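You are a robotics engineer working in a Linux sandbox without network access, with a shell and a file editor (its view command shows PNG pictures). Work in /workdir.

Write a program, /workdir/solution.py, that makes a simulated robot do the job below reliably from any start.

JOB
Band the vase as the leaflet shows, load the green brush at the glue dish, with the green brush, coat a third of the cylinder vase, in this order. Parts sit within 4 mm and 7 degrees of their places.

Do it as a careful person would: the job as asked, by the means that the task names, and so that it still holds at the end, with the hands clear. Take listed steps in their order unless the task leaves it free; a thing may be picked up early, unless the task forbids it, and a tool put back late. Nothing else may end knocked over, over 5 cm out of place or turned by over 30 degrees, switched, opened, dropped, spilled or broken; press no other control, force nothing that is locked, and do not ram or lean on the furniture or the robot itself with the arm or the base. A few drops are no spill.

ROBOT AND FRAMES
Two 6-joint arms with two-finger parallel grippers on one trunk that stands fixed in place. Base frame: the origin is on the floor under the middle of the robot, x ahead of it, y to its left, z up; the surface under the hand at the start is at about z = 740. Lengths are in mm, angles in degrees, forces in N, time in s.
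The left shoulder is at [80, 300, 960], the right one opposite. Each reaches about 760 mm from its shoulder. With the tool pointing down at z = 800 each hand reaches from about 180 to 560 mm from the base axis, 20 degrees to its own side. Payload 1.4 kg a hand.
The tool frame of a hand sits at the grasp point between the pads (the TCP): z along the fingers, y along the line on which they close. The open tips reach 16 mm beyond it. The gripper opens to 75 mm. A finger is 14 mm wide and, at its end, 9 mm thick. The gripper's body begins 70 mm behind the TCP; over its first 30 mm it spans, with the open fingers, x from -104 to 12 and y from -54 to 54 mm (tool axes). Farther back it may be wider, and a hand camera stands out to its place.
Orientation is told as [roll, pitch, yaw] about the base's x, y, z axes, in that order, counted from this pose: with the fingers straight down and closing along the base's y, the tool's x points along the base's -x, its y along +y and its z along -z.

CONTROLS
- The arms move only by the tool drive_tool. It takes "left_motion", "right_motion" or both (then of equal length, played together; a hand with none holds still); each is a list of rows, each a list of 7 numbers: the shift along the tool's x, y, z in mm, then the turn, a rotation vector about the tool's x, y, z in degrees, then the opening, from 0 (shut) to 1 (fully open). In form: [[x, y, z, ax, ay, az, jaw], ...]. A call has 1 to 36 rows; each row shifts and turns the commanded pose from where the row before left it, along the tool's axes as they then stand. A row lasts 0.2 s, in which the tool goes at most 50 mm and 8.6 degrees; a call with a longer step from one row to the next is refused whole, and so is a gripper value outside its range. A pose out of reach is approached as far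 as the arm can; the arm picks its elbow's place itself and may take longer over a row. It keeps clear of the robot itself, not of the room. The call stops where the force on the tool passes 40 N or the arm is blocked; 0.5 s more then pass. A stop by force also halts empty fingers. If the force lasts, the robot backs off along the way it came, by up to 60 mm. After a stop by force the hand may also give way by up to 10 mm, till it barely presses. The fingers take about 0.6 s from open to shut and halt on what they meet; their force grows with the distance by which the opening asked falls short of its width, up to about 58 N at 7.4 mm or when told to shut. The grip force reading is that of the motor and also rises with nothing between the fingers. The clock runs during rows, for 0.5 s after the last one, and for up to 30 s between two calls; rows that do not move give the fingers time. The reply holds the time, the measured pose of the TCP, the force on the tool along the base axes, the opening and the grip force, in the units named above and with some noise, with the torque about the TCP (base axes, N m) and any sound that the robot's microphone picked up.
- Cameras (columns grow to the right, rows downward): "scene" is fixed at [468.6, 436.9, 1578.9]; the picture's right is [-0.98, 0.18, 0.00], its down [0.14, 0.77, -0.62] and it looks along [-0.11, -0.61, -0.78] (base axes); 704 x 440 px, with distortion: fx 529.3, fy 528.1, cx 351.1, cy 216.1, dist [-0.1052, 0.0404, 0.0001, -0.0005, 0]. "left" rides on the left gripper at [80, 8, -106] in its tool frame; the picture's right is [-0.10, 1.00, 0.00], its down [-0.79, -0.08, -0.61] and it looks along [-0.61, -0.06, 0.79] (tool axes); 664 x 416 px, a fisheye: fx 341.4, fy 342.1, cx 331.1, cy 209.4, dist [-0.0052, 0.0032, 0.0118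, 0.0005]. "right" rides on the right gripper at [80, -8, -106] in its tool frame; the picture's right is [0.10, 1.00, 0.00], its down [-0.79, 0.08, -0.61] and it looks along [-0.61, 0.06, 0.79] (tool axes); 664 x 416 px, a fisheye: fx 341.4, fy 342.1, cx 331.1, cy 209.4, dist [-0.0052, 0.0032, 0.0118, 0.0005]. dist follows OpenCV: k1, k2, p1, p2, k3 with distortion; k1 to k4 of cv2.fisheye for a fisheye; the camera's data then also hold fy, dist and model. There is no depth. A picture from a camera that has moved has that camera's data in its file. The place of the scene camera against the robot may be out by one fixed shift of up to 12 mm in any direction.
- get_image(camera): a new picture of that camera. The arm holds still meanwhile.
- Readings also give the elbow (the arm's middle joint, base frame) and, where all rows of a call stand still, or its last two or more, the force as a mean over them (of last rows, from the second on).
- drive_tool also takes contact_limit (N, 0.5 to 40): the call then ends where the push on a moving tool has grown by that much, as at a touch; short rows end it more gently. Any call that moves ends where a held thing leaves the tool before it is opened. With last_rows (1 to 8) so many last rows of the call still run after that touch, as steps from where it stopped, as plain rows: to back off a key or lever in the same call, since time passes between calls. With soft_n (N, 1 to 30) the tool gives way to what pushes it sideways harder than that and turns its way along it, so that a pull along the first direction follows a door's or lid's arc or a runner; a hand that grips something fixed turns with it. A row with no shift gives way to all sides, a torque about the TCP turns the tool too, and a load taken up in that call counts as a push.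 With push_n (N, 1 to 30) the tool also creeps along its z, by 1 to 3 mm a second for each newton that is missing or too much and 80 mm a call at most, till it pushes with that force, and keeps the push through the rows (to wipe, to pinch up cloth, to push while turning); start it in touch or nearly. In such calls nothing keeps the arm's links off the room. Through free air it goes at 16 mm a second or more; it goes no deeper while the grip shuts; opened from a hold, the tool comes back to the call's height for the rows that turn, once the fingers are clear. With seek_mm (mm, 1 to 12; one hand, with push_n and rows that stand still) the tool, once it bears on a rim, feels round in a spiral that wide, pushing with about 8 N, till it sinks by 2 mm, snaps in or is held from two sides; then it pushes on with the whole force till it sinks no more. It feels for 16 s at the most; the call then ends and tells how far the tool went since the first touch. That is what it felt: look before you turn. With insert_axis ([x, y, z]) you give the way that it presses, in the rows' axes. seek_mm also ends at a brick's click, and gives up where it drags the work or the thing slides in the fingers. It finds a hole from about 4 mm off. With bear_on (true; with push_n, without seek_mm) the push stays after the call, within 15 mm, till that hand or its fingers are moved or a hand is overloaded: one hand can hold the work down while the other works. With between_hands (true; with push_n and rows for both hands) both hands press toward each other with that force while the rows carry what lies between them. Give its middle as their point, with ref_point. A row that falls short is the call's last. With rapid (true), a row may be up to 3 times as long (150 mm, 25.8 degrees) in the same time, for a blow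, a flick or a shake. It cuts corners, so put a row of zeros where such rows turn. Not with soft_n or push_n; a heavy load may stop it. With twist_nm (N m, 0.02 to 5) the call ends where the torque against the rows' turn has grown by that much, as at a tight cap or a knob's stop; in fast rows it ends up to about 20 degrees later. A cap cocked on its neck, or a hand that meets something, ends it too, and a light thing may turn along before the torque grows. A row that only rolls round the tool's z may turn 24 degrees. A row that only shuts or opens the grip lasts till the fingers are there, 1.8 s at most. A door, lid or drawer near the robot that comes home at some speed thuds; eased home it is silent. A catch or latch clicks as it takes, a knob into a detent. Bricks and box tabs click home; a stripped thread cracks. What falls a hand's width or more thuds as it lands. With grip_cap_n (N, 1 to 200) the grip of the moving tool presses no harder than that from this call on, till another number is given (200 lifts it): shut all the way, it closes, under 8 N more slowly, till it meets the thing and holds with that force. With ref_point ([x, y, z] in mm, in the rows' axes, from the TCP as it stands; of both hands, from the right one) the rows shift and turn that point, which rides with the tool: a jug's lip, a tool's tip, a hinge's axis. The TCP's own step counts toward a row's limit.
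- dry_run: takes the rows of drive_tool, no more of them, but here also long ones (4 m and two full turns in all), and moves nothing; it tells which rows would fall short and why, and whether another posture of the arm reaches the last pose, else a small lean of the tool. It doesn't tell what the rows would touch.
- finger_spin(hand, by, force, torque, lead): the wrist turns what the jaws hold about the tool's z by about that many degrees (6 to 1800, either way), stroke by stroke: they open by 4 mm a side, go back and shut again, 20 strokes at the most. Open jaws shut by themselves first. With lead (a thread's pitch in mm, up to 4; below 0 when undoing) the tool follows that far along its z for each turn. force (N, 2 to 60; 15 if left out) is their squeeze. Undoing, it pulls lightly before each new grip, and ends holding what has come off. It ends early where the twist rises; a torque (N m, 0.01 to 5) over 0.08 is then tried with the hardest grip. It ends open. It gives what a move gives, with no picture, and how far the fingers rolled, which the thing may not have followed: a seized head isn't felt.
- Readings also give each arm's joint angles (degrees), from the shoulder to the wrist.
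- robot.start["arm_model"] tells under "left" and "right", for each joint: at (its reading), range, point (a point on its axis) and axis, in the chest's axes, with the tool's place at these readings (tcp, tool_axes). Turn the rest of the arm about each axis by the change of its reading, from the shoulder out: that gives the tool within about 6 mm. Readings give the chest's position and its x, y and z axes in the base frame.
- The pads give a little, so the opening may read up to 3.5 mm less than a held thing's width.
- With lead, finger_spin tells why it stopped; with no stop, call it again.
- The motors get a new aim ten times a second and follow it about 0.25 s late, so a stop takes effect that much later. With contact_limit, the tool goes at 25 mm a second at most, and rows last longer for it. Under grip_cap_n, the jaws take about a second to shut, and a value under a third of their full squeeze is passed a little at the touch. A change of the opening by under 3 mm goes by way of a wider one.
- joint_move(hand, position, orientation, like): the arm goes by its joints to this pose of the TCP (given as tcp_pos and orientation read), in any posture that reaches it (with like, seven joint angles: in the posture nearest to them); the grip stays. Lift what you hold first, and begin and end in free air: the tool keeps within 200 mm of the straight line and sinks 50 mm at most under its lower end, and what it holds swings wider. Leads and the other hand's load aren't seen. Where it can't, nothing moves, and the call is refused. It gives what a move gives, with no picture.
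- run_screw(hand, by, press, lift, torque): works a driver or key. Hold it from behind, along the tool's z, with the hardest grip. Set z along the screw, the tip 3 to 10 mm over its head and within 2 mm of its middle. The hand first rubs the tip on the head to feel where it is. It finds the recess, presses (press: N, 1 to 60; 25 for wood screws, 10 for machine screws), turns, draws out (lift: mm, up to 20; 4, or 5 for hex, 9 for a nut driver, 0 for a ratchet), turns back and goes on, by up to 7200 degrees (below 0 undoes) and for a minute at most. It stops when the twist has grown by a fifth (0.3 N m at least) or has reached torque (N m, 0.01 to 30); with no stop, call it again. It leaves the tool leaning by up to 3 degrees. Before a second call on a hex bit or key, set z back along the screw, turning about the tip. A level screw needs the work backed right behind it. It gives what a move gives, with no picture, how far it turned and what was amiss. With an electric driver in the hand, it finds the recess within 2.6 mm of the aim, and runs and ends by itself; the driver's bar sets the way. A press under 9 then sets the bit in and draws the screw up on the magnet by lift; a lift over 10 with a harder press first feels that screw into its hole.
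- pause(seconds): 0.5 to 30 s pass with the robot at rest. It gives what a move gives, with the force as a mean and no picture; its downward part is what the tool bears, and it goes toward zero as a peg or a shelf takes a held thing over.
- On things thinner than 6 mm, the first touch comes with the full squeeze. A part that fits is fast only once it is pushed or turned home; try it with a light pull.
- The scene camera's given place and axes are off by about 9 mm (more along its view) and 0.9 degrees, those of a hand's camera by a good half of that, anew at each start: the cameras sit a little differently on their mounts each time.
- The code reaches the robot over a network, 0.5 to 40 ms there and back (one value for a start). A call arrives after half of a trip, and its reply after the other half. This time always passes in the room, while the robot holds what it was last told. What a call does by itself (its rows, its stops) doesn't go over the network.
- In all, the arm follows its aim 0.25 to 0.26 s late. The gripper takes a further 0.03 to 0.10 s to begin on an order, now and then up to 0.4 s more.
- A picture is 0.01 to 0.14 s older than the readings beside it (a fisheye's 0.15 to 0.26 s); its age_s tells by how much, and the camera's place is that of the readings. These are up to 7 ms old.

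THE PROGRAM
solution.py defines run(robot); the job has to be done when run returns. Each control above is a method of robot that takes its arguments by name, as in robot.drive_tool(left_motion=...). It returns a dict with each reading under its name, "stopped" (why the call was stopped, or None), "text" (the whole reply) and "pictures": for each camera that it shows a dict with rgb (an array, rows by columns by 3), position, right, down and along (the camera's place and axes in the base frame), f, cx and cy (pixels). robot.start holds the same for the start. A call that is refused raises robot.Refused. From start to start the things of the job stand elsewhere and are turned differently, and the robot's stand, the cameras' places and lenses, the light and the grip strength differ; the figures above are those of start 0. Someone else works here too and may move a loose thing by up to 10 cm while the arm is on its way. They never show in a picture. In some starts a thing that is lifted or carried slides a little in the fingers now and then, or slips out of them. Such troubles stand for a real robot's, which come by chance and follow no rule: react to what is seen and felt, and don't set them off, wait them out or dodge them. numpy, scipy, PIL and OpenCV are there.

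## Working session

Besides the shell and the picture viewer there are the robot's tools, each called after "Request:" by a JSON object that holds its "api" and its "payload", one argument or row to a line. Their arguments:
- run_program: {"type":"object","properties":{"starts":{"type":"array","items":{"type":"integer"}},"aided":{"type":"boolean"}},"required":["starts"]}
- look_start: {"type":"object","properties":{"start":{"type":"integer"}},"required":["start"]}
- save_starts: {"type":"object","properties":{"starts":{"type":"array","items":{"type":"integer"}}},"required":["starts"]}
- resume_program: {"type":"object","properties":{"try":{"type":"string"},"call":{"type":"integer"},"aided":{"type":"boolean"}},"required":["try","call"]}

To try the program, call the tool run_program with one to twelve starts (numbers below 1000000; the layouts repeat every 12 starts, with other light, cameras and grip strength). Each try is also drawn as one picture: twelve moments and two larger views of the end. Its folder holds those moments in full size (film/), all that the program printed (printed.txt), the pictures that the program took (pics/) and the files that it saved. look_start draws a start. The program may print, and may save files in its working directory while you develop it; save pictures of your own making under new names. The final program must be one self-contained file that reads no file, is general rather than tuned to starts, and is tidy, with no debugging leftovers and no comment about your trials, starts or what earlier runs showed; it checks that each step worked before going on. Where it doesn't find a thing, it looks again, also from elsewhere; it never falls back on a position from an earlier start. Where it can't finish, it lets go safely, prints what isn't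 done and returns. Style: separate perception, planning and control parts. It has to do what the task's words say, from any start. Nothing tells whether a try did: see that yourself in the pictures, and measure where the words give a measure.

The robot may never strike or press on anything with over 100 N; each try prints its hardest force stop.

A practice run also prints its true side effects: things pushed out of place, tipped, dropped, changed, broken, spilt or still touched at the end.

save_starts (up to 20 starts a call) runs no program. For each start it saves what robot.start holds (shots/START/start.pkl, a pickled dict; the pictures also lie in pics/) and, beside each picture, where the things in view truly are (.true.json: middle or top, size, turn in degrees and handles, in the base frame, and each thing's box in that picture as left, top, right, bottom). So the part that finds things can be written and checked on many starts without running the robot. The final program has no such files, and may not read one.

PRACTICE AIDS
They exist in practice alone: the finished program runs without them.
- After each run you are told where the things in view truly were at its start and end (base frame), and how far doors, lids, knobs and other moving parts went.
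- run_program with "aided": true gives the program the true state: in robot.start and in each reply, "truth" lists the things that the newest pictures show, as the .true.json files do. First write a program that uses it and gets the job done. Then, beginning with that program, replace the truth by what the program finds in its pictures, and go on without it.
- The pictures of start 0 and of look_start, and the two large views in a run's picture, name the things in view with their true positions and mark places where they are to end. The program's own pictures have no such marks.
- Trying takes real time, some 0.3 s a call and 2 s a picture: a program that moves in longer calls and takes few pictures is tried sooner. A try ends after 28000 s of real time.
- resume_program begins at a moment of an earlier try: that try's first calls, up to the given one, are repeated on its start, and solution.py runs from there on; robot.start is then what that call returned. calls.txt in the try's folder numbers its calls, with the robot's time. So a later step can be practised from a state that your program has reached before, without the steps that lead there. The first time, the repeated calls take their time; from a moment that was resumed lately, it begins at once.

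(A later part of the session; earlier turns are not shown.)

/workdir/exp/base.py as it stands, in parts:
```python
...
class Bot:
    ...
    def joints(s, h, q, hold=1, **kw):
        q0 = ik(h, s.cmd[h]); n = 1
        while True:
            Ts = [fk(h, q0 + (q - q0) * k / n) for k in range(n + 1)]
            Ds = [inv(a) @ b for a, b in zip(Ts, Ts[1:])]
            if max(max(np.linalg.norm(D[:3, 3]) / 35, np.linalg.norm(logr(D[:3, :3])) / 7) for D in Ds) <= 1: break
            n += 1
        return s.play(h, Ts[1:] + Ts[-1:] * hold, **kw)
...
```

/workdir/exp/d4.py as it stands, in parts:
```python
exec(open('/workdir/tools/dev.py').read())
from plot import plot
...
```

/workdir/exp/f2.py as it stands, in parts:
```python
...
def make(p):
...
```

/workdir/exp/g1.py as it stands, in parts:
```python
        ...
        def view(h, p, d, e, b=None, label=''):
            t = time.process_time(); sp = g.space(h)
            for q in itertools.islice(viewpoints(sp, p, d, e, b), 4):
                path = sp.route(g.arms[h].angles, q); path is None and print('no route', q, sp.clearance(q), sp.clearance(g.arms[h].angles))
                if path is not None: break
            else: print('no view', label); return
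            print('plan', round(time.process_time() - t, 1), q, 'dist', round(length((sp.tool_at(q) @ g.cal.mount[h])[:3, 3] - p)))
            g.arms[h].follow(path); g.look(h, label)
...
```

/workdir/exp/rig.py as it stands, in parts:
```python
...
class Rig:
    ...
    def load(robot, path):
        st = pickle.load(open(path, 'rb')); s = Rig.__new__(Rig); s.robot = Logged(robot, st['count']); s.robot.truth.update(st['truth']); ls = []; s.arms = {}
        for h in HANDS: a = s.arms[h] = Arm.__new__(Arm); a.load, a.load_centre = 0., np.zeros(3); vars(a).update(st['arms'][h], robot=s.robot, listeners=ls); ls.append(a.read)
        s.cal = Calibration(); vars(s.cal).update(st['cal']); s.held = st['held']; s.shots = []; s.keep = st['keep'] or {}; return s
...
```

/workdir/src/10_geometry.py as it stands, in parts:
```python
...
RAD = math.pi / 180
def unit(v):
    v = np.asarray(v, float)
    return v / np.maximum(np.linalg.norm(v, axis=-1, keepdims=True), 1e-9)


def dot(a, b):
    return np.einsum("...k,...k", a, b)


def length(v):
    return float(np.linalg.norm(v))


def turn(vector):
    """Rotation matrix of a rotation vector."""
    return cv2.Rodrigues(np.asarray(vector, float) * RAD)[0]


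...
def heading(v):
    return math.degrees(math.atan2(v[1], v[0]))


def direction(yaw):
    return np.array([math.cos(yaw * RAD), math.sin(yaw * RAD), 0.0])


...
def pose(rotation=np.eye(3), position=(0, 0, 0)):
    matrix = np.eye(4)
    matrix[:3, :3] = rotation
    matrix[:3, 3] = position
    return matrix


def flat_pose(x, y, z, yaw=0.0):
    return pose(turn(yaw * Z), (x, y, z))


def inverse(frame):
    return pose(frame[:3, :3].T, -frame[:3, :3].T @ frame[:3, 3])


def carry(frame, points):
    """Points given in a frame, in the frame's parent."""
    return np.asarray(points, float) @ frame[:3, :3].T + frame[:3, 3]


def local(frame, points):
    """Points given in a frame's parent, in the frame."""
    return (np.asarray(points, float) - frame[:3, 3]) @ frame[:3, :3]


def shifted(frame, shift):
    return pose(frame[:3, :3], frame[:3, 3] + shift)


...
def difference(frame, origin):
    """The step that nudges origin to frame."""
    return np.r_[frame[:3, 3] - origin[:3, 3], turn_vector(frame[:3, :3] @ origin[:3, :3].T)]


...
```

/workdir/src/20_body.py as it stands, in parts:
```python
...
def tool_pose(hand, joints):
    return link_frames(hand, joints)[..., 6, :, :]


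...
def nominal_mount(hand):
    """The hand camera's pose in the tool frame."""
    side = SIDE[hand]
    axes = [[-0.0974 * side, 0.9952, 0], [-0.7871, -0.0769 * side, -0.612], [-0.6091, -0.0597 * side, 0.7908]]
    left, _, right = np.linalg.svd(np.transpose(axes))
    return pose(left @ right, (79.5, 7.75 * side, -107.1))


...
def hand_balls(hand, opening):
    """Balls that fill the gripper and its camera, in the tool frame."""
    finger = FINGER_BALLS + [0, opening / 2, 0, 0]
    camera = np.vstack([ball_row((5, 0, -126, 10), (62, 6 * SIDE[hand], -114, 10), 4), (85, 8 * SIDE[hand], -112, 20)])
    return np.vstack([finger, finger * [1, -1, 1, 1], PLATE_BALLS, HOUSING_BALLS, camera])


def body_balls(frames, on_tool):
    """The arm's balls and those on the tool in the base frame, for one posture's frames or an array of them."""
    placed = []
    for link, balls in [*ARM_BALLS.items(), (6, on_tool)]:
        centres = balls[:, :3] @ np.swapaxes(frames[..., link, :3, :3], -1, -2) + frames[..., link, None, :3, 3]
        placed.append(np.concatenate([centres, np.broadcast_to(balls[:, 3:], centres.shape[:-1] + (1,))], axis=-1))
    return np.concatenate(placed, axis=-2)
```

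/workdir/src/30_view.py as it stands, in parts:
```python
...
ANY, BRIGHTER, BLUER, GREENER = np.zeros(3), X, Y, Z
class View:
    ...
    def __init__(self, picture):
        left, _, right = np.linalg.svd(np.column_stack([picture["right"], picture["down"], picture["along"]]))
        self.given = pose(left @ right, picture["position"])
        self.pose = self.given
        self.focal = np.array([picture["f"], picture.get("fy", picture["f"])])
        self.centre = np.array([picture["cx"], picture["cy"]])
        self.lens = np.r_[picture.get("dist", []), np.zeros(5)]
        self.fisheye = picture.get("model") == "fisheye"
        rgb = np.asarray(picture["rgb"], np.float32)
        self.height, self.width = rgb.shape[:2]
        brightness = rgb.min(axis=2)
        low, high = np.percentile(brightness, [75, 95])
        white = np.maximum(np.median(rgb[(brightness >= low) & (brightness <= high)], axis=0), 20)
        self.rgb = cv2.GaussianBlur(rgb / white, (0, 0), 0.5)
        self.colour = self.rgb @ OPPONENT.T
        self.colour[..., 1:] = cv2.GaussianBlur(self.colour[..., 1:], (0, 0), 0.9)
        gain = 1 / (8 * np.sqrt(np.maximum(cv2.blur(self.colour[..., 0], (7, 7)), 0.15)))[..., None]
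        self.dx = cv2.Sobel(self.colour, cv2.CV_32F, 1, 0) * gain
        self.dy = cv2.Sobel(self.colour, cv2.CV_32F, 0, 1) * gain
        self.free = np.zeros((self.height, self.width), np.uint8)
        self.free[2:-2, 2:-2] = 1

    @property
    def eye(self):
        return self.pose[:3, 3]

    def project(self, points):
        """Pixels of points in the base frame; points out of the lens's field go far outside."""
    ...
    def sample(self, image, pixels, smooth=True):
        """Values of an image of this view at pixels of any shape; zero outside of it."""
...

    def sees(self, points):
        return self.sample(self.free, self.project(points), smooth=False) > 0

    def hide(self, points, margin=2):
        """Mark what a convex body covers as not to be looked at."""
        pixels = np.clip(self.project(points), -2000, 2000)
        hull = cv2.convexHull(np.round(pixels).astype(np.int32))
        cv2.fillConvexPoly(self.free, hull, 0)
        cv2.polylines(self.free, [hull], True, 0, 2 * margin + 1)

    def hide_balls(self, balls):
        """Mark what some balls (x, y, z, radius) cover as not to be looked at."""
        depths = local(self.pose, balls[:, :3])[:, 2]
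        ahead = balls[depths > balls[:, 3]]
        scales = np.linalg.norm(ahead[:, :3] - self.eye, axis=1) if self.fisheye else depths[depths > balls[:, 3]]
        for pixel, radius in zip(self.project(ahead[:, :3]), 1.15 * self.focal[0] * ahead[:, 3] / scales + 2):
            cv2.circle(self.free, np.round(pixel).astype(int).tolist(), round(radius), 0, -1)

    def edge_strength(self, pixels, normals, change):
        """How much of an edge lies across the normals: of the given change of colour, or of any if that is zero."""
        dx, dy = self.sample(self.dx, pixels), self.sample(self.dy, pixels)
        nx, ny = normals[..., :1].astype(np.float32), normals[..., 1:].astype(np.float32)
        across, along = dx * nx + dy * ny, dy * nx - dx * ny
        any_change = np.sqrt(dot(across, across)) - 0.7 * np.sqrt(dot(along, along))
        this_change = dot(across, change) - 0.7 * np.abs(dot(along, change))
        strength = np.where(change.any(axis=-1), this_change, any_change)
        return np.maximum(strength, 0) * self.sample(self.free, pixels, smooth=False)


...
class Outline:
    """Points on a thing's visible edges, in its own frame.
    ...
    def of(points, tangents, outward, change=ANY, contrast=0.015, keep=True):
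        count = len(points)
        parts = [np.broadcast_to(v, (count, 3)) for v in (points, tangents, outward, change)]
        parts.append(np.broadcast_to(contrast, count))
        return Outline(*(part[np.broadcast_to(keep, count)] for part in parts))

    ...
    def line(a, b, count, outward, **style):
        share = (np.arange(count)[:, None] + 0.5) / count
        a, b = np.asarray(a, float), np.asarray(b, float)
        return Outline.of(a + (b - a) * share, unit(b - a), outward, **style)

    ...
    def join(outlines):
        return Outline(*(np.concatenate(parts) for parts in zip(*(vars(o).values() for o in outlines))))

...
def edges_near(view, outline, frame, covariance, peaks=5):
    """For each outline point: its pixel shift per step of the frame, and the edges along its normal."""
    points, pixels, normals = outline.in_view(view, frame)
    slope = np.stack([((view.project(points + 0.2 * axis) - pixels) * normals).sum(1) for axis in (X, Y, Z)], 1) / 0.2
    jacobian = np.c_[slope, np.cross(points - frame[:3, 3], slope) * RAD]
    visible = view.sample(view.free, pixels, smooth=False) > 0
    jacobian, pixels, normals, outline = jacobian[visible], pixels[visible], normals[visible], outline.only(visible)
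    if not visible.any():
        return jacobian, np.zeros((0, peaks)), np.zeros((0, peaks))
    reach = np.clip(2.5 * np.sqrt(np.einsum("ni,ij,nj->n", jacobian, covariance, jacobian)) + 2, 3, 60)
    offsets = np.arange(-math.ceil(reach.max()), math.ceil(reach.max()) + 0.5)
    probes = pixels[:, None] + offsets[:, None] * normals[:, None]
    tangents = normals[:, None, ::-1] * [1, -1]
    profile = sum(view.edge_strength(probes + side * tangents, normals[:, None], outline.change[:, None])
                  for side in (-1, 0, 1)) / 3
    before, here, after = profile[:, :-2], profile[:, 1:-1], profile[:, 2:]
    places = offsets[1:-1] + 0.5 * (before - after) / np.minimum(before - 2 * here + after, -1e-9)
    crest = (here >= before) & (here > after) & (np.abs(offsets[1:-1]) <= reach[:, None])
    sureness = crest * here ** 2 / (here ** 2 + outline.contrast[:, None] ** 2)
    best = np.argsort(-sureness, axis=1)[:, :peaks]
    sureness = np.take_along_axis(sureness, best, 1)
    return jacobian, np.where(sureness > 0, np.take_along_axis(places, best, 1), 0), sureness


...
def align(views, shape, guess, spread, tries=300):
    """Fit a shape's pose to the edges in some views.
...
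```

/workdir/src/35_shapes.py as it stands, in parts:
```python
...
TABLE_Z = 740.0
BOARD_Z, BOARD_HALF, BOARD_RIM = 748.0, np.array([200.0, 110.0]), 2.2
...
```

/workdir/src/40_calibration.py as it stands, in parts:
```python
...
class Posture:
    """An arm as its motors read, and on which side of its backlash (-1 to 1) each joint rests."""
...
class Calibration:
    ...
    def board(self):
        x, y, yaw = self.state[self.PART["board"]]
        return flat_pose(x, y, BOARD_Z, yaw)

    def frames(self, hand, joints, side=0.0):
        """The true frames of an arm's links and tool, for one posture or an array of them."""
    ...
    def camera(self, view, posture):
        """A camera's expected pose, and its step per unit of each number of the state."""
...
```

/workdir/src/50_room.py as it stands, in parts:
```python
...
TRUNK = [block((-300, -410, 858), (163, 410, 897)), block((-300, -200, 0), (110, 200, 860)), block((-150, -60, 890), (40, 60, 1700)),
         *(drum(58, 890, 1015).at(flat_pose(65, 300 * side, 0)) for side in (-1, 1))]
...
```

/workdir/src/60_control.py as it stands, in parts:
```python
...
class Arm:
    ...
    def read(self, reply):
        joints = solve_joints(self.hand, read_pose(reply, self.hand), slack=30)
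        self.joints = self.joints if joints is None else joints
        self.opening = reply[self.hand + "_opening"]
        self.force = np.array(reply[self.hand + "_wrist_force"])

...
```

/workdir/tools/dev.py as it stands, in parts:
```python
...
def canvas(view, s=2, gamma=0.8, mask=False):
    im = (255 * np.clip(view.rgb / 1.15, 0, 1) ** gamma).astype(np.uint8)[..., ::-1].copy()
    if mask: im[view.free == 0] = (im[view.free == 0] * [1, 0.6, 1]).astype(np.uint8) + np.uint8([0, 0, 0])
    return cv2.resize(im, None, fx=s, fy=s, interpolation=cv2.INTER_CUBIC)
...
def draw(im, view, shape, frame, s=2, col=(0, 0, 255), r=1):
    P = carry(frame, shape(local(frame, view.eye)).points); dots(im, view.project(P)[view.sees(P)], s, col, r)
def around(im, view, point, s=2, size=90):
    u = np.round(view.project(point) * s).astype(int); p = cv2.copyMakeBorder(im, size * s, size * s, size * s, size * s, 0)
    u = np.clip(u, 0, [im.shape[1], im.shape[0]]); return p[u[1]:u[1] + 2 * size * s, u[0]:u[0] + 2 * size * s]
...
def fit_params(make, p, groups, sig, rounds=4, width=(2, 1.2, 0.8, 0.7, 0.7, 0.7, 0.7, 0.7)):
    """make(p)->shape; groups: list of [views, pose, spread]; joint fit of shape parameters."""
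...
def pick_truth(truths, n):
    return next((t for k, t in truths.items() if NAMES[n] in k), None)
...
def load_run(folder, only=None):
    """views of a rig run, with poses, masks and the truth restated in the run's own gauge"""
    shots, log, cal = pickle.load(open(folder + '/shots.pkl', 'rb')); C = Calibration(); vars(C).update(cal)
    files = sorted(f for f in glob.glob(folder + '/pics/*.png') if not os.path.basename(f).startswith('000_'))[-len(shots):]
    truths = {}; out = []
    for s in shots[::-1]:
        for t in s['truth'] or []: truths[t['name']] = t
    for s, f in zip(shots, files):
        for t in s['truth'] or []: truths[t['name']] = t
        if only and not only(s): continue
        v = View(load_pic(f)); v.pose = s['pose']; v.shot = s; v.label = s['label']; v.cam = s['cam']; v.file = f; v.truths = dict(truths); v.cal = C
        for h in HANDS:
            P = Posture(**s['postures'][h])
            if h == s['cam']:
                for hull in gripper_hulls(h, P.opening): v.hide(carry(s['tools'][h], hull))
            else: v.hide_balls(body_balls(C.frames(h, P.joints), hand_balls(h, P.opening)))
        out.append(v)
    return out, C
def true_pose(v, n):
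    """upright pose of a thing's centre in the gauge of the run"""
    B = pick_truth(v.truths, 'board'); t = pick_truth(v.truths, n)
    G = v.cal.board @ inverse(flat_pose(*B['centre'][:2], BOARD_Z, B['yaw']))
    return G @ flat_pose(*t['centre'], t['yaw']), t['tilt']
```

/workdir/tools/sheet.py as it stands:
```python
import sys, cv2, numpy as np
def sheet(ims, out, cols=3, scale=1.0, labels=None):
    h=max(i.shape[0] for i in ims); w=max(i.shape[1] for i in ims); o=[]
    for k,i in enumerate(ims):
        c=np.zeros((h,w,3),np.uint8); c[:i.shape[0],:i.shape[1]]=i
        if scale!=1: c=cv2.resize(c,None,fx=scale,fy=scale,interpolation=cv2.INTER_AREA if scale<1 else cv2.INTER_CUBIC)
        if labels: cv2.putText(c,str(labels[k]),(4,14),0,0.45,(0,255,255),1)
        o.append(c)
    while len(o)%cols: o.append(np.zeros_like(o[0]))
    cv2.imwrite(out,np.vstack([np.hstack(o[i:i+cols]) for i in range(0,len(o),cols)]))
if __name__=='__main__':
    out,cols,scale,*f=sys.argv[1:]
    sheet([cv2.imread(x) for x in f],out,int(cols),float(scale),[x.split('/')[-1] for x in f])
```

```bash
cd /workdir
python - <<'EOF'
import re
p='/workdir/src/30_view.py'; s=open(p).read()
s=s.replace('''        low, high = np.percentile(brightness, [75, 95])
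        white = np.maximum(np.median(rgb[(brightness >= low) & (brightness <= high)], axis=0), 20)
''','''        low, high = np.percentile(brightness, [86, 98])
        bright = rgb[(brightness >= low) & (brightness <= high)]
        unclipped = bright[bright.max(axis=1) < 252]
        white = np.maximum(np.median(unclipped if len(unclipped) > 500 else bright, axis=0), 20)
''')
s=s.replace('''        self.free[2:-2, 2:-2] = 1
''','''        self.free[2:-2, 2:-2] = 1
        self.open_to = np.full((self.height, self.width), 9999, np.float32)
''')
a=s.index('    def sees(self'); b=s.index('    def hide(self')
s=s[:a]+'''    def sees(self, points, pixels=None):
        pixels = self.project(points) if pixels is None else pixels
        offsets = points - self.eye
        return self.sample(self.open_to * self.free, pixels, smooth=False) ** 2 > dot(offsets, offsets)

'''+s[b:]
a=s.index('    def hide_balls(self'); b=s.index('    def edge_strength')
s=s[:a]+'''    def hide_behind_balls(self, balls):
        """Mark what lies behind some balls (x, y, z, radius) as not in sight."""
        seen = local(self.pose, balls[:, :3])
        distances = np.linalg.norm(seen, axis=1)
        radii = 1.15 * self.focal[0] * balls[:, 3] / (distances if self.fisheye else seen[:, 2]) + 1
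        pixels = self.project(balls[:, :3])
        for k in np.argsort(-distances):
            if seen[k, 2] > balls[k, 3]:
                cv2.circle(self.open_to, np.round(pixels[k]).astype(int).tolist(), round(radii[k]), float(distances[k]), -1)

    def hide_behind_boxes(self, boxes):
        """Mark what lies behind some boxes as not in sight."""
        rays = self.rays(np.mgrid[1.5:self.width:4, 1.5:self.height:4].T)
        for box in boxes:
            origin, ways = local(box.frame, self.eye), rays @ box.frame[:3, :3] + 1e-9
            walls = np.array([-box.half - origin, box.half - origin])[:, None, None] / ways
            entering, leaving = walls.min(0).max(-1), walls.max(0).min(-1)
            distances = np.where((entering > 0) & (entering < leaving), entering, 9999).astype(np.float32)
            self.open_to = np.minimum(self.open_to, cv2.resize(distances, self.free.shape[::-1], interpolation=cv2.INTER_NEAREST))

'''+s[b:]
s=s.replace("    visible = view.sample(view.free, pixels, smooth=False) > 0\n","    visible = view.sees(points, pixels)\n")
open(p,'w').write(s)
p='/workdir/tools/dev.py'; s=open(p).read()
s=s.replace("else: v.hide_balls(body_balls(C.frames(h, P.joints), hand_balls(h, P.opening)))","else: v.hide_behind_balls(body_balls(C.frames(h, P.joints), hand_balls(h, P.opening)))\n        v.hide_behind_boxes(TRUNK[:3])")
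s=s.replace("im[view.free == 0] = (im[view.free == 0] * [1, 0.6, 1]).astype(np.uint8) + np.uint8([0, 0, 0])","im[view.free * view.open_to < 9000] = (im[view.free * view.open_to < 9000] * [1, 0.6, 1]).astype(np.uint8)")
open(p,'w').write(s)
EOF
cat > /tmp/shapes_dev.py <<'EOF'
def round_points(eye, count, part):
    """Outward directions round z: all round, or on the half near to or far from the eye."""
    turns = (np.arange(count) + 0.5) / count * 360 - 180
    turns = turns[{"all": turns < 999, "near": abs(turns) < 80, "far": abs(turns) > 80, "back": abs(turns) > 115, "sides": abs(abs(turns) - 90) < 45}[part]]
    angles = (heading(eye) + turns) * RAD
    return np.c_[np.cos(angles), np.sin(angles), np.zeros(len(angles))]

def circle(eye, radius, z, count, part="all", **style):
    outward = round_points(eye, count, part)
    return Outline.of(radius * outward + z * Z, np.cross(Z, outward), outward, **style)

def flanks(eye, radius, bottom, top, count, **style):
    spread = math.degrees(math.acos(min(radius / max(math.hypot(eye[0], eye[1]), 1e-6), 1)))
    sides = [direction(heading(eye) + sign * spread) for sign in (-1, 1)]
    return [Outline.line(radius * side + bottom * Z, radius * side + top * Z, count, side, keep=spread > 45, **style) for side in sides]

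def band(p, height):
    outer, bore, low = p
    def shape(eye):
        lines = flanks(eye, 28.8, 2, height - 2, 3, contrast=0.025)
        if eye[2] > height + 8:
            lines += [circle(eye, outer, height, 44, "near", change=-BRIGHTER, contrast=0.03), circle(eye, outer, height, 44, "far", contrast=0.03),
                      circle(eye, bore, height, 44, change=BRIGHTER, contrast=0.03)]
        if math.hypot(eye[0], eye[1]) > 0.4 * abs(eye[2]) + 29: lines.append(circle(eye, low, 0, 36, "near", contrast=0.02))
        return Outline.join(lines)
    return shape

def vase(p):
    r, rb, rt, ri, h = p
    def shape(eye):
        return Outline.join(flanks(eye, r, 3, 142, 24, change=unit(BRIGHTER + BLUER), contrast=0.02) + [circle(eye, rb, 0, 40, "near", contrast=0.015),
            circle(eye, rt, h, 40, "far", contrast=0.015), circle(eye, ri, h, 40, "near", change=-BRIGHTER, contrast=0.012)])
    return shape

def pedestal(p):
    rf, rs, zs, ro, ri, rfl, zfl, rc, zc = p
    def shape(eye):
        return Outline.join([circle(eye, rf, 0, 64, "near", contrast=0.015), circle(eye, rs, zs, 64, "far", contrast=0.015),
            circle(eye, ro, 64, 44, "far", contrast=0.015), circle(eye, ro, 64, 44, "near", change=-BRIGHTER, contrast=0.012), circle(eye, ri, 64, 44, "far", change=BRIGHTER, contrast=0.015),
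            circle(eye, rfl, zfl, 44, "back", change=-BRIGHTER, contrast=0.015), circle(eye, rc, zc, 30, "near", change=BRIGHTER, contrast=0.012)])
    return shape
EOF
cat > /tmp/v3.py <<'EOF'
exec(open('/workdir/tools/dev.py').read()); exec(open('/tmp/shapes_dev.py').read())
def settled(board, xy, radius):
    p = local(board, np.r_[xy, BOARD_Z]); off = p[:2] - np.clip(p[:2], -BOARD_HALF, BOARD_HALF); d = length(off)
    if d == 0: return flat_pose(*xy, BOARD_Z)
    if d >= radius: return flat_pose(*xy, TABLE_Z)
    n = board[:3, :2] @ off / d; a = math.asin(8 / (radius + d))
    return pose(turn(np.cross(Z, n) * a / RAD), np.r_[xy, TABLE_Z + radius * math.sin(a)])
name = sys.argv[1]; make, p0, R, H = dict(wide=(lambda p: band(p, 20), [28.7, 26, 28.8], 29, 20), lipped=(lambda p: band(p, 16), [28.5, 21, 28.8], 29, 16), vase=(vase, [25, 25, 25, 25, 145], 25, 145), pedestal=(pedestal, [51.4, 51.4, 6, 31.5, 26, 26, 50, 31, 48], 52, 64))[name]
groups = []
for i in range(36, 48):
    vs, C = load_run(f'/workdir/runs/021_start{i}', lambda s: s['label'] in (name, 'survey') and s['cam'] != 'scene')
    F, tilt = true_pose(vs[-1], name)
    if tilt > 20: continue
    G = settled(C.board, F[:2, 3], R); G = settled(C.board, F[:2, 3] - G[:2, 2] * H / 2, R)
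    if tilt < 2: G = flat_pose(*F[:2, 3], 748 if F[2, 3] - H / 2 > 744 else 740)
    groups.append([[v for v in vs if v.label == name], G, [2, 2, 0.5 if tilt < 2 else 2, *[0.3 if tilt < 2 else 3] * 2, 0], vs])
p, poses = fit_params(make, p0, [g[:3] for g in groups], 1.5, 4)
ims = []
for g, P in zip(groups, poses):
    v = g[0][0]; s = int(sys.argv[3]); im = canvas(v, s, 0.9); draw(im, v, make(p), P, s); ims.append(around(im, v, carry(P, H / 2 * Z), s, int(sys.argv[2])))
    m = align([u for u in g[3] if u.label == 'survey'], make(p), g[1], g[2])
    print(difference(P, g[1])[:5], 'survey', difference(m.pose, g[1])[:5], round(m.support, 2), m.seen)
sheet(ims, '/tmp/s.png', 4)
EOF
for n in wide lipped vase; do echo $n; python /tmp/v3.py $n 75 2; done; echo ped; python /tmp/v3.py pedestal 110 2
```

```text
wide
0 support [0.37 0.51 0.61 0.78] [29.32 26.29 29.22]
1 support [0.36 0.6  0.72 0.86] [29.49 26.38 29.49]
2 support [0.39 0.62 0.72 0.87] [29.56 26.47 29.67]
3 support [0.4  0.62 0.73 0.86] [29.58 26.51 29.77]
[ 0.9   0.57  0.   -0.47 -0.74] survey [-0.59  2.26  1.6   1.75  2.16] 0.49 204
[-4.58 -0.13 -0.02 -0.01 -0.13] survey [ 0.62  0.77 -0.09 -0.19  0.11] 0.5 204
[ 2.96 -2.13 -0.31  0.04 -0.07] survey [ 1.34 -3.32 -0.11  0.1  -0.03] 0.31 303
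[ 0.86  1.82  0.17 -0.05 -0.24] survey [0.34 1.81 0.48 0.29 0.01] 0.45 260
[-0.59  1.18  0.7  -0.02 -0.05] survey [-2.31 -0.5  -0.22 -0.13  0.1 ] 0.34 233
[ 0.87  1.09  0.51  0.   -0.02] survey [ 1.51  0.1   1.23  0.24 -0.22] 0.52 251
[ 0.06  2.81  0.14  0.03 -0.07] survey [-0.45 -0.76  0.07 -0.06 -0.01] 0.49 204
[-0.79  1.29  0.53 -0.13 -0.18] survey [-2.71 -0.49 -0.61  0.05  0.04] 0.41 283
[-0.38  0.16  0.32 -0.16 -0.15] survey [-0.98 -0.76  0.05  0.09 -0.12] 0.47 263
[-1.75  2.79  0.13  0.02 -0.07] survey [-3.42  1.07 -0.49  0.11 -0.09] 0.31 218
[-0.08  2.05  0.21  0.01 -0.1 ] survey [-1.09  0.39 -0.87  0.2   0.04] 0.38 346
[-2.32  2.51  0.62  0.06 -0.03] survey [-1.01  0.36 -0.94  0.06 -0.13] 0.44 253
lipped
0 support [0.24 0.54 0.59 0.74] [28.51 21.42 29.2 ]
1 support [0.23 0.69 0.74 0.85] [28.56 21.51 29.45]
2 support [0.23 0.7  0.76 0.85] [28.58 21.54 29.55]
3 support [0.23 0.71 0.76 0.85] [28.58 21.54 29.59]
[ 1.59 -0.37  0.16 -0.13 -0.01] survey [0.93 0.51 0.4  0.05 0.23] 0.6 210
[-1.64  3.65  1.94  0.24  0.25] survey [ 1.75  0.51 -0.24  0.41 -1.92] 0.24 278
[ 4.24 -1.15 -0.49 -0.05  0.06] survey [ 1.85 -2.71 -0.13  0.2   0.18] 0.41 440
[ 2.66  0.65 -1.16 12.04 -0.47] survey [ 0.09  6.74  1.1  12.41  0.76] 0.47 239
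[-2.02 -3.25 -0.18 -0.06  0.01] survey [-2.26 -2.53 -0.61  0.06  0.08] 0.29 221
[-0.4  -2.54 -1.62  2.79 -3.13] survey [ 1.15 -2.36  1.9   1.92 -1.73] 0.33 268
[-2.6   0.27 -0.27 -0.08  0.  ] survey [-1.03 -3.39 -0.95  0.13 -0.06] 0.48 218
[ 0.47 -0.45  0.16  0.47  0.14] survey [-3.07 -1.29 -2.98 -0.28 -1.28] 0.57 204
[ 0.18 -2.5   0.08 -0.16  0.17] survey [-1.03 -2.42 -0.82  0.14  0.38] 0.5 260
[ 0.31  2.27 -0.17 -0.08 -0.08] survey [-2.93 -0.28 -1.02  0.06  0.14] 0.34 241
[ 1.1   0.73  0.12  0.11 -0.25] survey [ 0.28 -1.15 -0.86  0.27 -0.11] 0.42 367
[ 1.62  1.48 -0.58 11.   -6.01] survey [ 1.    0.8  -2.63  9.5  -5.94] 0.56 213
vase
0 support [0.46 0.55 0.58 0.63] [ 25.12  24.34  25.22  24.58 145.13]
1 support [0.5  0.58 0.63 0.68] [ 25.14  24.15  25.3   24.44 145.08]
2 support [0.51 0.59 0.63 0.69] [ 25.15  23.98  25.3   24.39 145.23]
3 support [0.52 0.59 0.63 0.69] [ 25.15  23.84  25.3   24.37 145.39]
[ 1.71 -1.42  0.64 -0.17 -0.31] survey [ 2.18 -0.54  1.37 -0.27 -0.12] 0.55 271
[ 0.32  0.68  1.54  0.21 -0.1 ] survey [-2.84  0.03  1.33 -0.18  0.06] 0.41 317
[ 0.71  0.23  1.41 -0.16 -0.26] survey [-0.02  7.34  1.97  0.31 -0.47] 0.51 257
[ 1.47 -0.82  1.66 -0.21 -0.1 ] survey [-4.9   3.26  0.34  0.03 -0.27] 0.52 240
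[ 1.58 -0.72  1.8  -0.09  0.13] survey [ 4.39 -3.07  1.38 -0.07  0.23] 0.59 204
[ 2.02 -0.31  1.72  0.08  0.07] survey [ 4.85 -6.32  0.48  0.22  0.05] 0.61 201
[-0.09  0.5   1.51 -0.07  0.03] survey [-2.85  2.13 -0.65 -0.1   0.28] 0.5 349
[-0.41 -0.67  1.02 -0.17  0.1 ] survey [-2.23 -0.06  1.04 -0.2  -0.55] 0.37 315
[-0.13  0.23  1.36 -0.14  0.04] survey [0.7  0.76 1.37 0.1  0.04] 0.31 306
[-0.36  2.23  1.37  0.07  0.35] survey [-4.22  3.9   2.03  0.07  0.5 ] 0.56 272
ped
0 support [0.15 0.37 0.41 0.45] [51.52 51.52  5.97 31.38 25.35 26.23 49.99 30.32 47.57]
1 support [0.14 0.45 0.47 0.54] [51.6  51.68  5.65 31.26 25.18 26.5  50.09 30.07 47.59]
2 support [0.15 0.48 0.52 0.57] [51.65 51.59  5.79 31.19 25.15 26.23 50.51 30.06 47.68]
3 support [0.14 0.51 0.53 0.58] [51.7  51.53  5.86 31.15 25.12 26.1  50.66 30.06 47.72]
[ 0.69 -0.39 -0.72  0.22  0.5 ] survey [ 1.82  0.33  0.94  0.27 -0.05] 0.5 648
[-0.13  0.16  0.06 -0.39  0.16] survey [-5.38 -0.1   1.32  0.22  0.09] 0.35 648
[ 2.25  0.09 -0.6   0.05  0.32] survey [ 7.03 -3.76  1.26 -0.29  0.43] 0.49 328
[ 1.21  0.71 -0.96 -0.5   0.53] survey [2.9  1.82 0.01 0.23 0.33] 0.39 360
[ 1.9  -0.79 -0.37 -0.04  0.36] survey [-1.42  1.92  1.71  0.98  0.41] 0.44 601
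[-0.94  0.72  1.27 -0.41  0.34] survey [ 1.59  0.61  0.72  0.52 -0.37] 0.46 363
[-0.38  0.48  0.26 -0.16  0.56] survey [-2.71 -1.38 -0.14  0.74  0.14] 0.37 617
[ 0.05 -0.29 -0.01 -0.02  0.26] survey [-1.65 -1.27 -0.58 -0.02 -0.17] 0.49 506
[-0.28  1.15 -1.27  0.14  0.74] survey [-0.41 -1.37 -0.61 -1.98 -1.43] 0.41 270
[-1.71  0.11  0.14 -0.08  0.34] survey [-3.19  1.46  0.41  0.16  0.24] 0.29 648
[ 0.45 -1.38  2.22 -2.73  3.98] survey [ 1.8   0.65 -1.35  0.54  1.08] 0.36 535
[-1.6  -0.17  0.16 -0.04  0.2 ] survey [-1.13  1.61  0.77 -0.18 -0.22] 0.49 626
```

View /tmp/s.png

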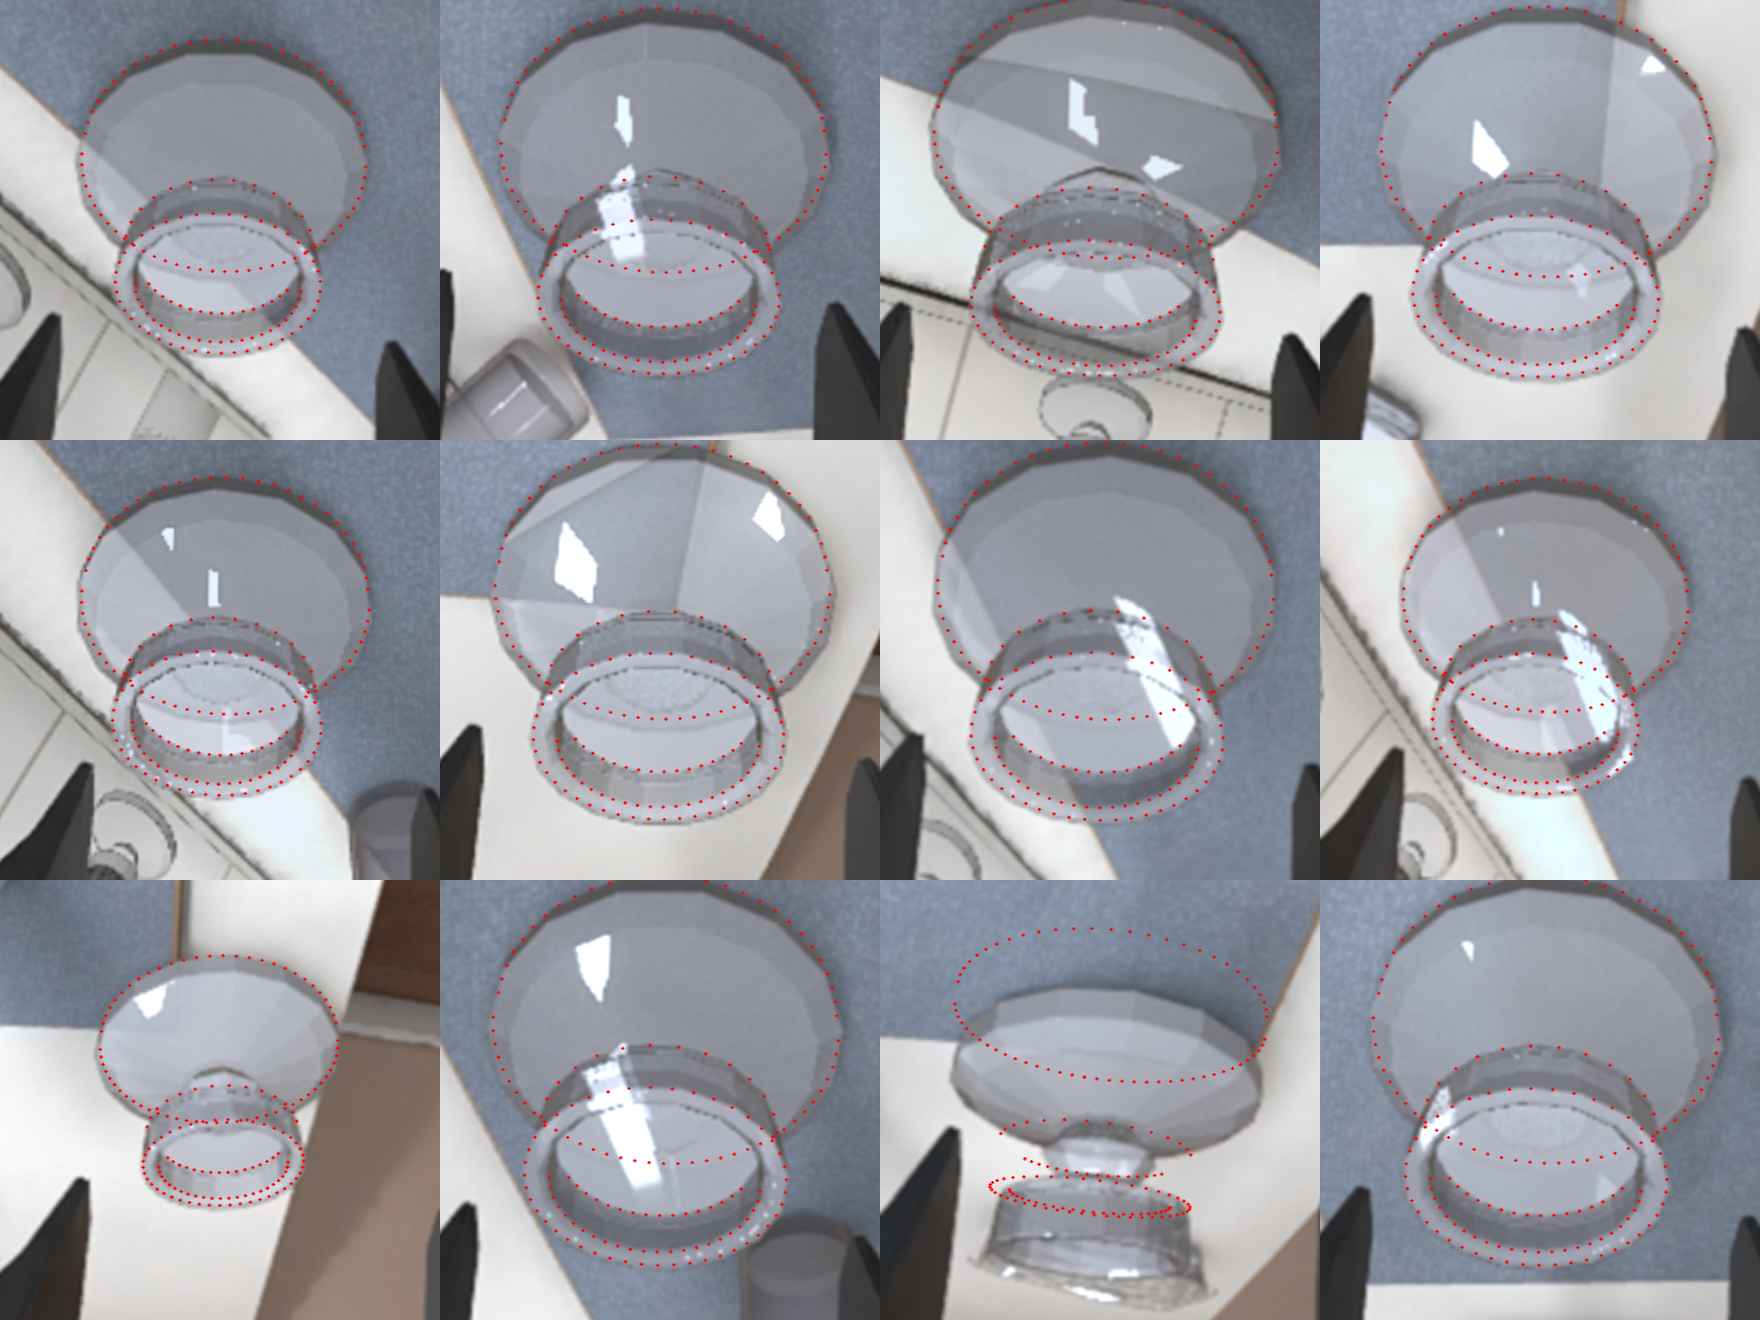

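```bash
cd /workdir && cat > /tmp/v4.py <<'EOF'
exec(open('/workdir/tools/dev.py').read()); exec(open('/tmp/shapes_dev.py').read())
vs, C = load_run(f'/workdir/runs/021_start46'); ims = []
for v in vs:
    P = None if v.cam == 'scene' else Posture(**v.shot['postures'][v.cam]); cam = C.camera(v, P)[0]
    print(v.cam, v.label, v.shot['ok'], difference(v.pose, cam), P and P.joints, pick_truth(v.truths, 'pedestal')['centre'])
    if v.label in ('pedestal', 'brush', 'vase'):
        im = canvas(v, 1, mask=True); draw(im, v, board_shape, C.board, 1); draw(im, v, vase([25, 25, 25, 25, 145]), shifted(true_pose(v, 'vase')[0], -72.5 * Z), 1, (0, 255, 0)); ims.append(im)
sheet(ims, '/tmp/s.png', 2)
EOF
python /tmp/v4.py; cat runs/021_start46/printed.txt | cut -c1-170 | tail -22
```

```text
right survey True [-6.51  2.96 -0.   -0.67 -0.34  0.73] [34.56 20.31 78.62 70.96 89.65  0.84] [551.0, 182.0, 779.0]
right survey True [-9.63  5.5   0.98 -0.51 -0.27  0.21] [38.94 13.03 96.12 70.57 90.81  1.44] [551.0, 182.0, 779.0]
left survey True [-2.5   0.67 -0.13  0.16 -0.02  0.07] [-40.1   23.93  75.58  70.69  90.57   0.39] [551.0, 182.0, 779.0]
left survey True [ 2.54  2.05  0.54 -0.03 -0.02  0.12] [-11.67  30.08  68.34  65.68  90.25  -0.17] [551.0, 182.0, 779.0]
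scene survey True [ 1.17  0.41  0.07  0.   -0.01  0.04] None [551.0, 182.0, 779.0]
right lipped True [ 1.16  1.62 -0.04  0.02  0.03 -0.14] [ 27.21  21.81 113.    20.71  91.26   1.01] [551.0, 182.0, 779.0]
right wide True [-0.09  0.73 -0.77  0.13  0.06 -0.15] [ 46.16  14.48 124.04  16.86  92.32   2.87] [551.0, 182.0, 779.0]
right brush True [-0.48 -0.6   0.34 -0.12 -0.01  0.22] [46.36 36.12 83.22 35.19 92.04  1.14] [551.0, 182.0, 779.0]
right pedestal False [-0.35 -0.1   0.02  0.    0.   -0.01] [48.12 65.1  36.9  38.83 92.72  0.64] [551.0, 182.0, 779.0]
right vase False [-0.36 -0.1   0.    0.    0.   -0.01] [38.4  52.14 63.95  6.84 93.33  0.6 ] [551.0, 182.0, 779.0]
left vase True [ 0.1  -0.64 -0.18 -0.07  0.02 -0.08] [-16.11  48.31  59.65  40.02  90.12  -2.05] [551.0, 182.0, 779.0]
left dish True [-0.28 -0.15 -0.03 -0.    0.04 -0.05] [ 1.29 56.55 53.41 45.35 89.24 -1.65] [551.0, 182.0, 779.0]
look 9 left survey True
plan 0.0 [-12.28  30.22  67.95  65.51  90.42  -0.08] dist 396
look 11 left survey True
go left [ 3.4  -0.58  1.34 -0.1  -0.01 -0.42] joint err [-0.18  0.72 -1.02  0.3   0.1   0.24]
look 13 scene survey True
board [ 439.27  -20.55 -135.96] [445.0, -14.0, 756.0] -135.0
plan 0.0 [ 27.28  21.71 113.34  19.97  91.57   1.19] dist 190
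look 15 right lipped True
plan 0.0 [ 45.92  13.88 123.91  17.35  92.63   2.47] dist 190
look 17 right wide True
plan 0.0 [46.27 36.25 83.33 35.39 92.31  1.51] dist 230
look 19 right brush True
plan 0.0 [48.17 65.2  33.27 40.02 92.58  1.23] dist 228
look 21 right pedestal False
plan 0.0 [38.66 52.25 63.85  6.29 93.09  0.9 ] dist 230
look 23 right vase False
go right [-0.3   1.31  3.7   0.21 -0.15  0.08] joint err [ 0.17 -0.19 -0.69  0.74 -0.22  0.09]
plan 0.0 [-15.9   49.08  58.24  40.23  89.73  -1.74] dist 230
look 26 left vase True
plan 0.0 [ 0.98 55.48 55.05 45.03 89.55 -1.74] dist 230
look 28 left dish True
saved end 28
```

View /tmp/s.png

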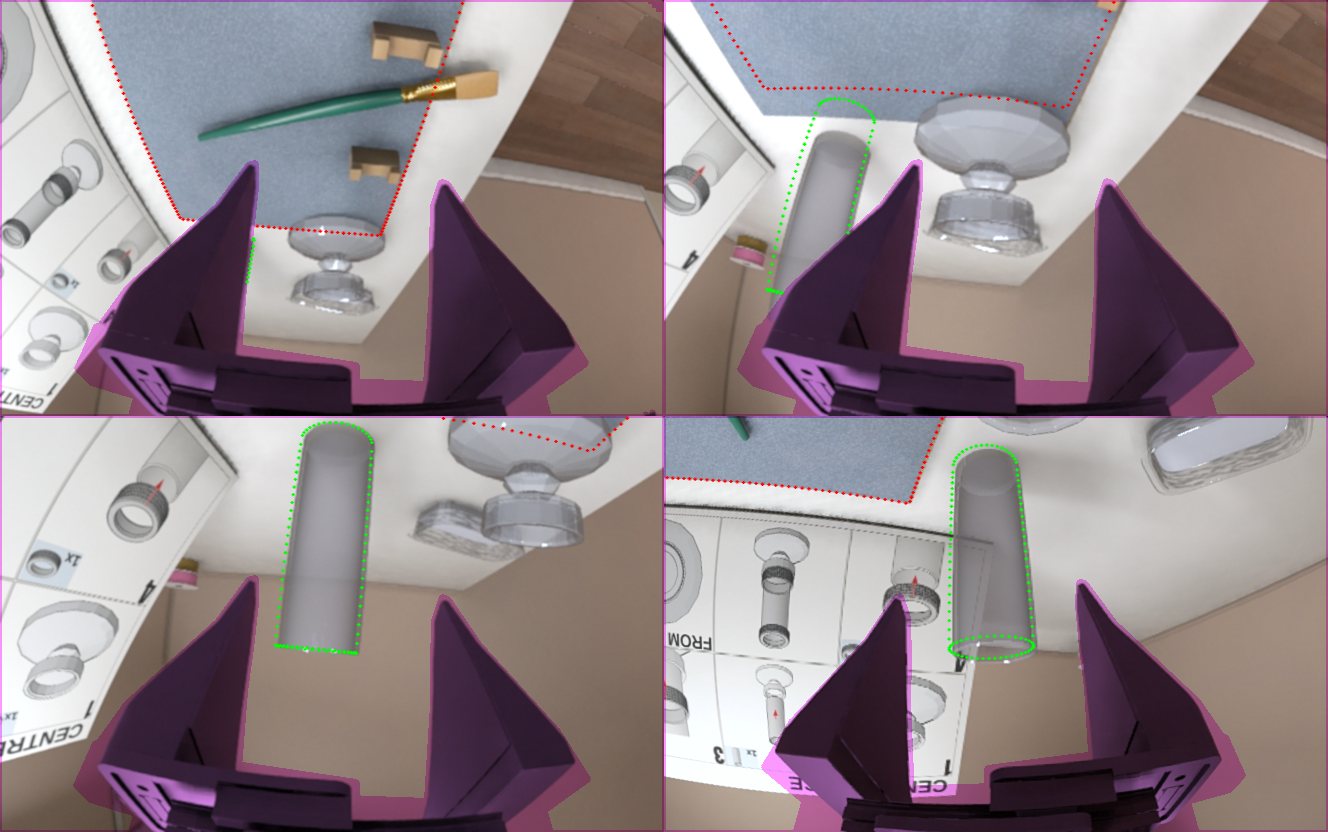

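```bash
cd /workdir && cat > /tmp/v5.py <<'EOF'
exec(open('/workdir/tools/dev.py').read())
shots, log, cal = pickle.load(open('/workdir/runs/021_start46/shots.pkl', 'rb'))
for n, name, kw, r in log:
    if n in (18, 20, 22): print(n, len(kw['right_motion']), r['text'][:420].replace('\n', ' | ')); print(r['right_joint angles'], r['time_s'])
for i in range(36, 48):
    vs, C = load_run(f'/workdir/runs/021_start{i}', lambda s: s['cam'] != 'scene')
    for v in vs:
        P = Posture(**v.shot['postures'][v.cam]); d = difference(v.given, tool_pose(v.cam, P.joints) @ nominal_mount(v.cam))
        if v is vs[0] or v.cam != last: d0 = inverse(tool_pose(v.cam, P.joints)) @ v.given
        last = v.cam; d = difference(v.given, tool_pose(v.cam, P.joints) @ d0)
        if length(d[:3]) > 0.8 or P.joints[2] < 45: print(i, v.label, v.cam, d, P.joints, v.shot['ok'])
EOF
python /tmp/v5.py
```

```text
18 9 time_s: 31.6 | left_tcp_pos: [278.2, 320.6, 983.8] | left_orientation: [0.3, 2.0, 1.8] | left_wrist_force: [0.6, 0.7, 0.8] | left_torque: [0.03, 0.0, 0.02] | left_opening: 74.9 | left_finger_force: 0.1 | left_joint angles: [-4.5, -0.2, 0.0, 104.3, 77.9, 90.4, -2.7] | left_elbow: [78.0, 299.2, 1226.1] | right_tcp_pos: [396.3, 45.3, 869.6] | right_orientation: [-1.5, -25.5, 45.1] | right_wrist_force: [-0.5, 0.9, -1.2] | right_torque: [0.0, -0
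[46.3, 36.0, 0.0, 83.4, 35.1, 92.0, 1.2] 31.6
20 9 time_s: 34.2 | left_tcp_pos: [277.8, 320.2, 983.9] | left_orientation: [0.3, 2.0, 1.7] | left_wrist_force: [0.4, 0.7, -0.5] | left_torque: [0.0, 0.02, 0.02] | left_opening: 74.9 | left_finger_force: 0.2 | left_joint angles: [-4.4, -0.2, 0.0, 104.3, 77.9, 90.4, -2.7] | left_elbow: [78.0, 299.2, 1226.1] | right_tcp_pos: [485.4, 163.4, 864.8] | right_orientation: [-2.2, -39.2, 47.3] | right_wrist_force: [-0.4, -1.3, -1.0] | right_torque: [0.0,
[48.1, 64.9, 0.0, 37.3, 38.6, 92.7, 0.6] 34.2
22 8 time_s: 36.5 | left_tcp_pos: [277.8, 320.2, 983.9] | left_orientation: [0.3, 2.0, 1.7] | left_wrist_force: [0.8, -0.1, 0.0] | left_torque: [0.0, 0.01, 0.0] | left_opening: 74.9 | left_finger_force: 0.1 | left_joint angles: [-4.5, -0.2, 0.0, 104.3, 77.9, 90.4, -2.7] | left_elbow: [78.0, 299.2, 1226.1] | right_tcp_pos: [576.9, 98.0, 900.6] | right_orientation: [-2.4, -57.1, 37.3] | right_wrist_force: [2.8, 1.9, -1.0] | right_torque: [0.0, 0.0
[38.4, 52.1, 0.0, 64.0, 6.8, 93.3, 0.6] 36.5
36 survey left [-0.34 -0.02  0.1  -0.02 -0.06 -0.05] [-28.86  52.23  36.94  80.32  91.53  -0.35] True
37 survey left [-0.83  0.21 -0.37  0.09  0.02 -0.02] [-17.39  54.23  33.3   81.39  88.93  -1.37] True
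37 vase left [-0. -0.  0. -0. -0. -0.] [-36.5   57.1   43.44  44.86  88.9   -3.04] True
38 dish left [-0.73  0.05 -0.67 -0.02 -0.05  0.04] [ -5.27  21.62 110.07  28.16  89.79  -4.66] True
39 survey left [ 0. -0.  0. -0.  0. -0.] [-49.99  44.48  42.61  83.4   90.5   -0.58] True
39 dish left [-0.14 -0.09 -0.36  0.06 -0.01  0.06] [-22.43  63.87  39.79  52.49  88.47  -2.78] True
40 survey left [ 0. -0.  0. -0.  0. -0.] [-55.97  46.2   42.95  81.36  90.94   0.23] True
40 dish left [-0.01  0.04  0.23 -0.09  0.02 -0.05] [-23.53  65.85  37.75  52.7   89.84  -0.58] True
41 pedestal right [-0.07 -0.42 -0.16 -0.05  0.04  0.07] [48.47 66.48 31.31 65.2  90.43 -0.89] True
41 dish left [-0.46  0.14  0.18 -0.03 -0.03 -0.08] [-18.13  64.01  44.66  35.29  91.32  -1.48] False
42 dish left [ 0.01  0.18 -0.17 -0.04 -0.03  0.01] [-10.13  65.11  43.43  36.16  90.64   0.63] True
43 dish left [-0.98  0.04  0.5  -0.06 -0.08 -0.01] [-8.89 66.66 32.88 65.06 89.4  -1.44] True
44 pedestal right [ 0.07  1.09  0.46 -0.03  0.03 -0.04] [46.04 52.57 48.46 56.84 90.19  3.19] True
44 vase right [ 0.47  0.63  0.44  0.02  0.03 -0.05] [35.04 27.55 92.35 30.46 90.59  3.68] True
46 pedestal right [-0.47 -0.18 -0.07 -0.04 -0.03  0.02] [48.12 65.1  36.9  38.83 92.72  0.64] False
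47 wide right [ 0.9   0.11  0.23 -0.06 -0.02  0.06] [ 49.63  11.05 128.49  21.16  83.63  -9.98] True
47 dish left [-0.94 -0.21  0.13 -0.02  0.01  0.01] [-11.16  55.63  56.98  42.61  89.26  -0.96] True
```

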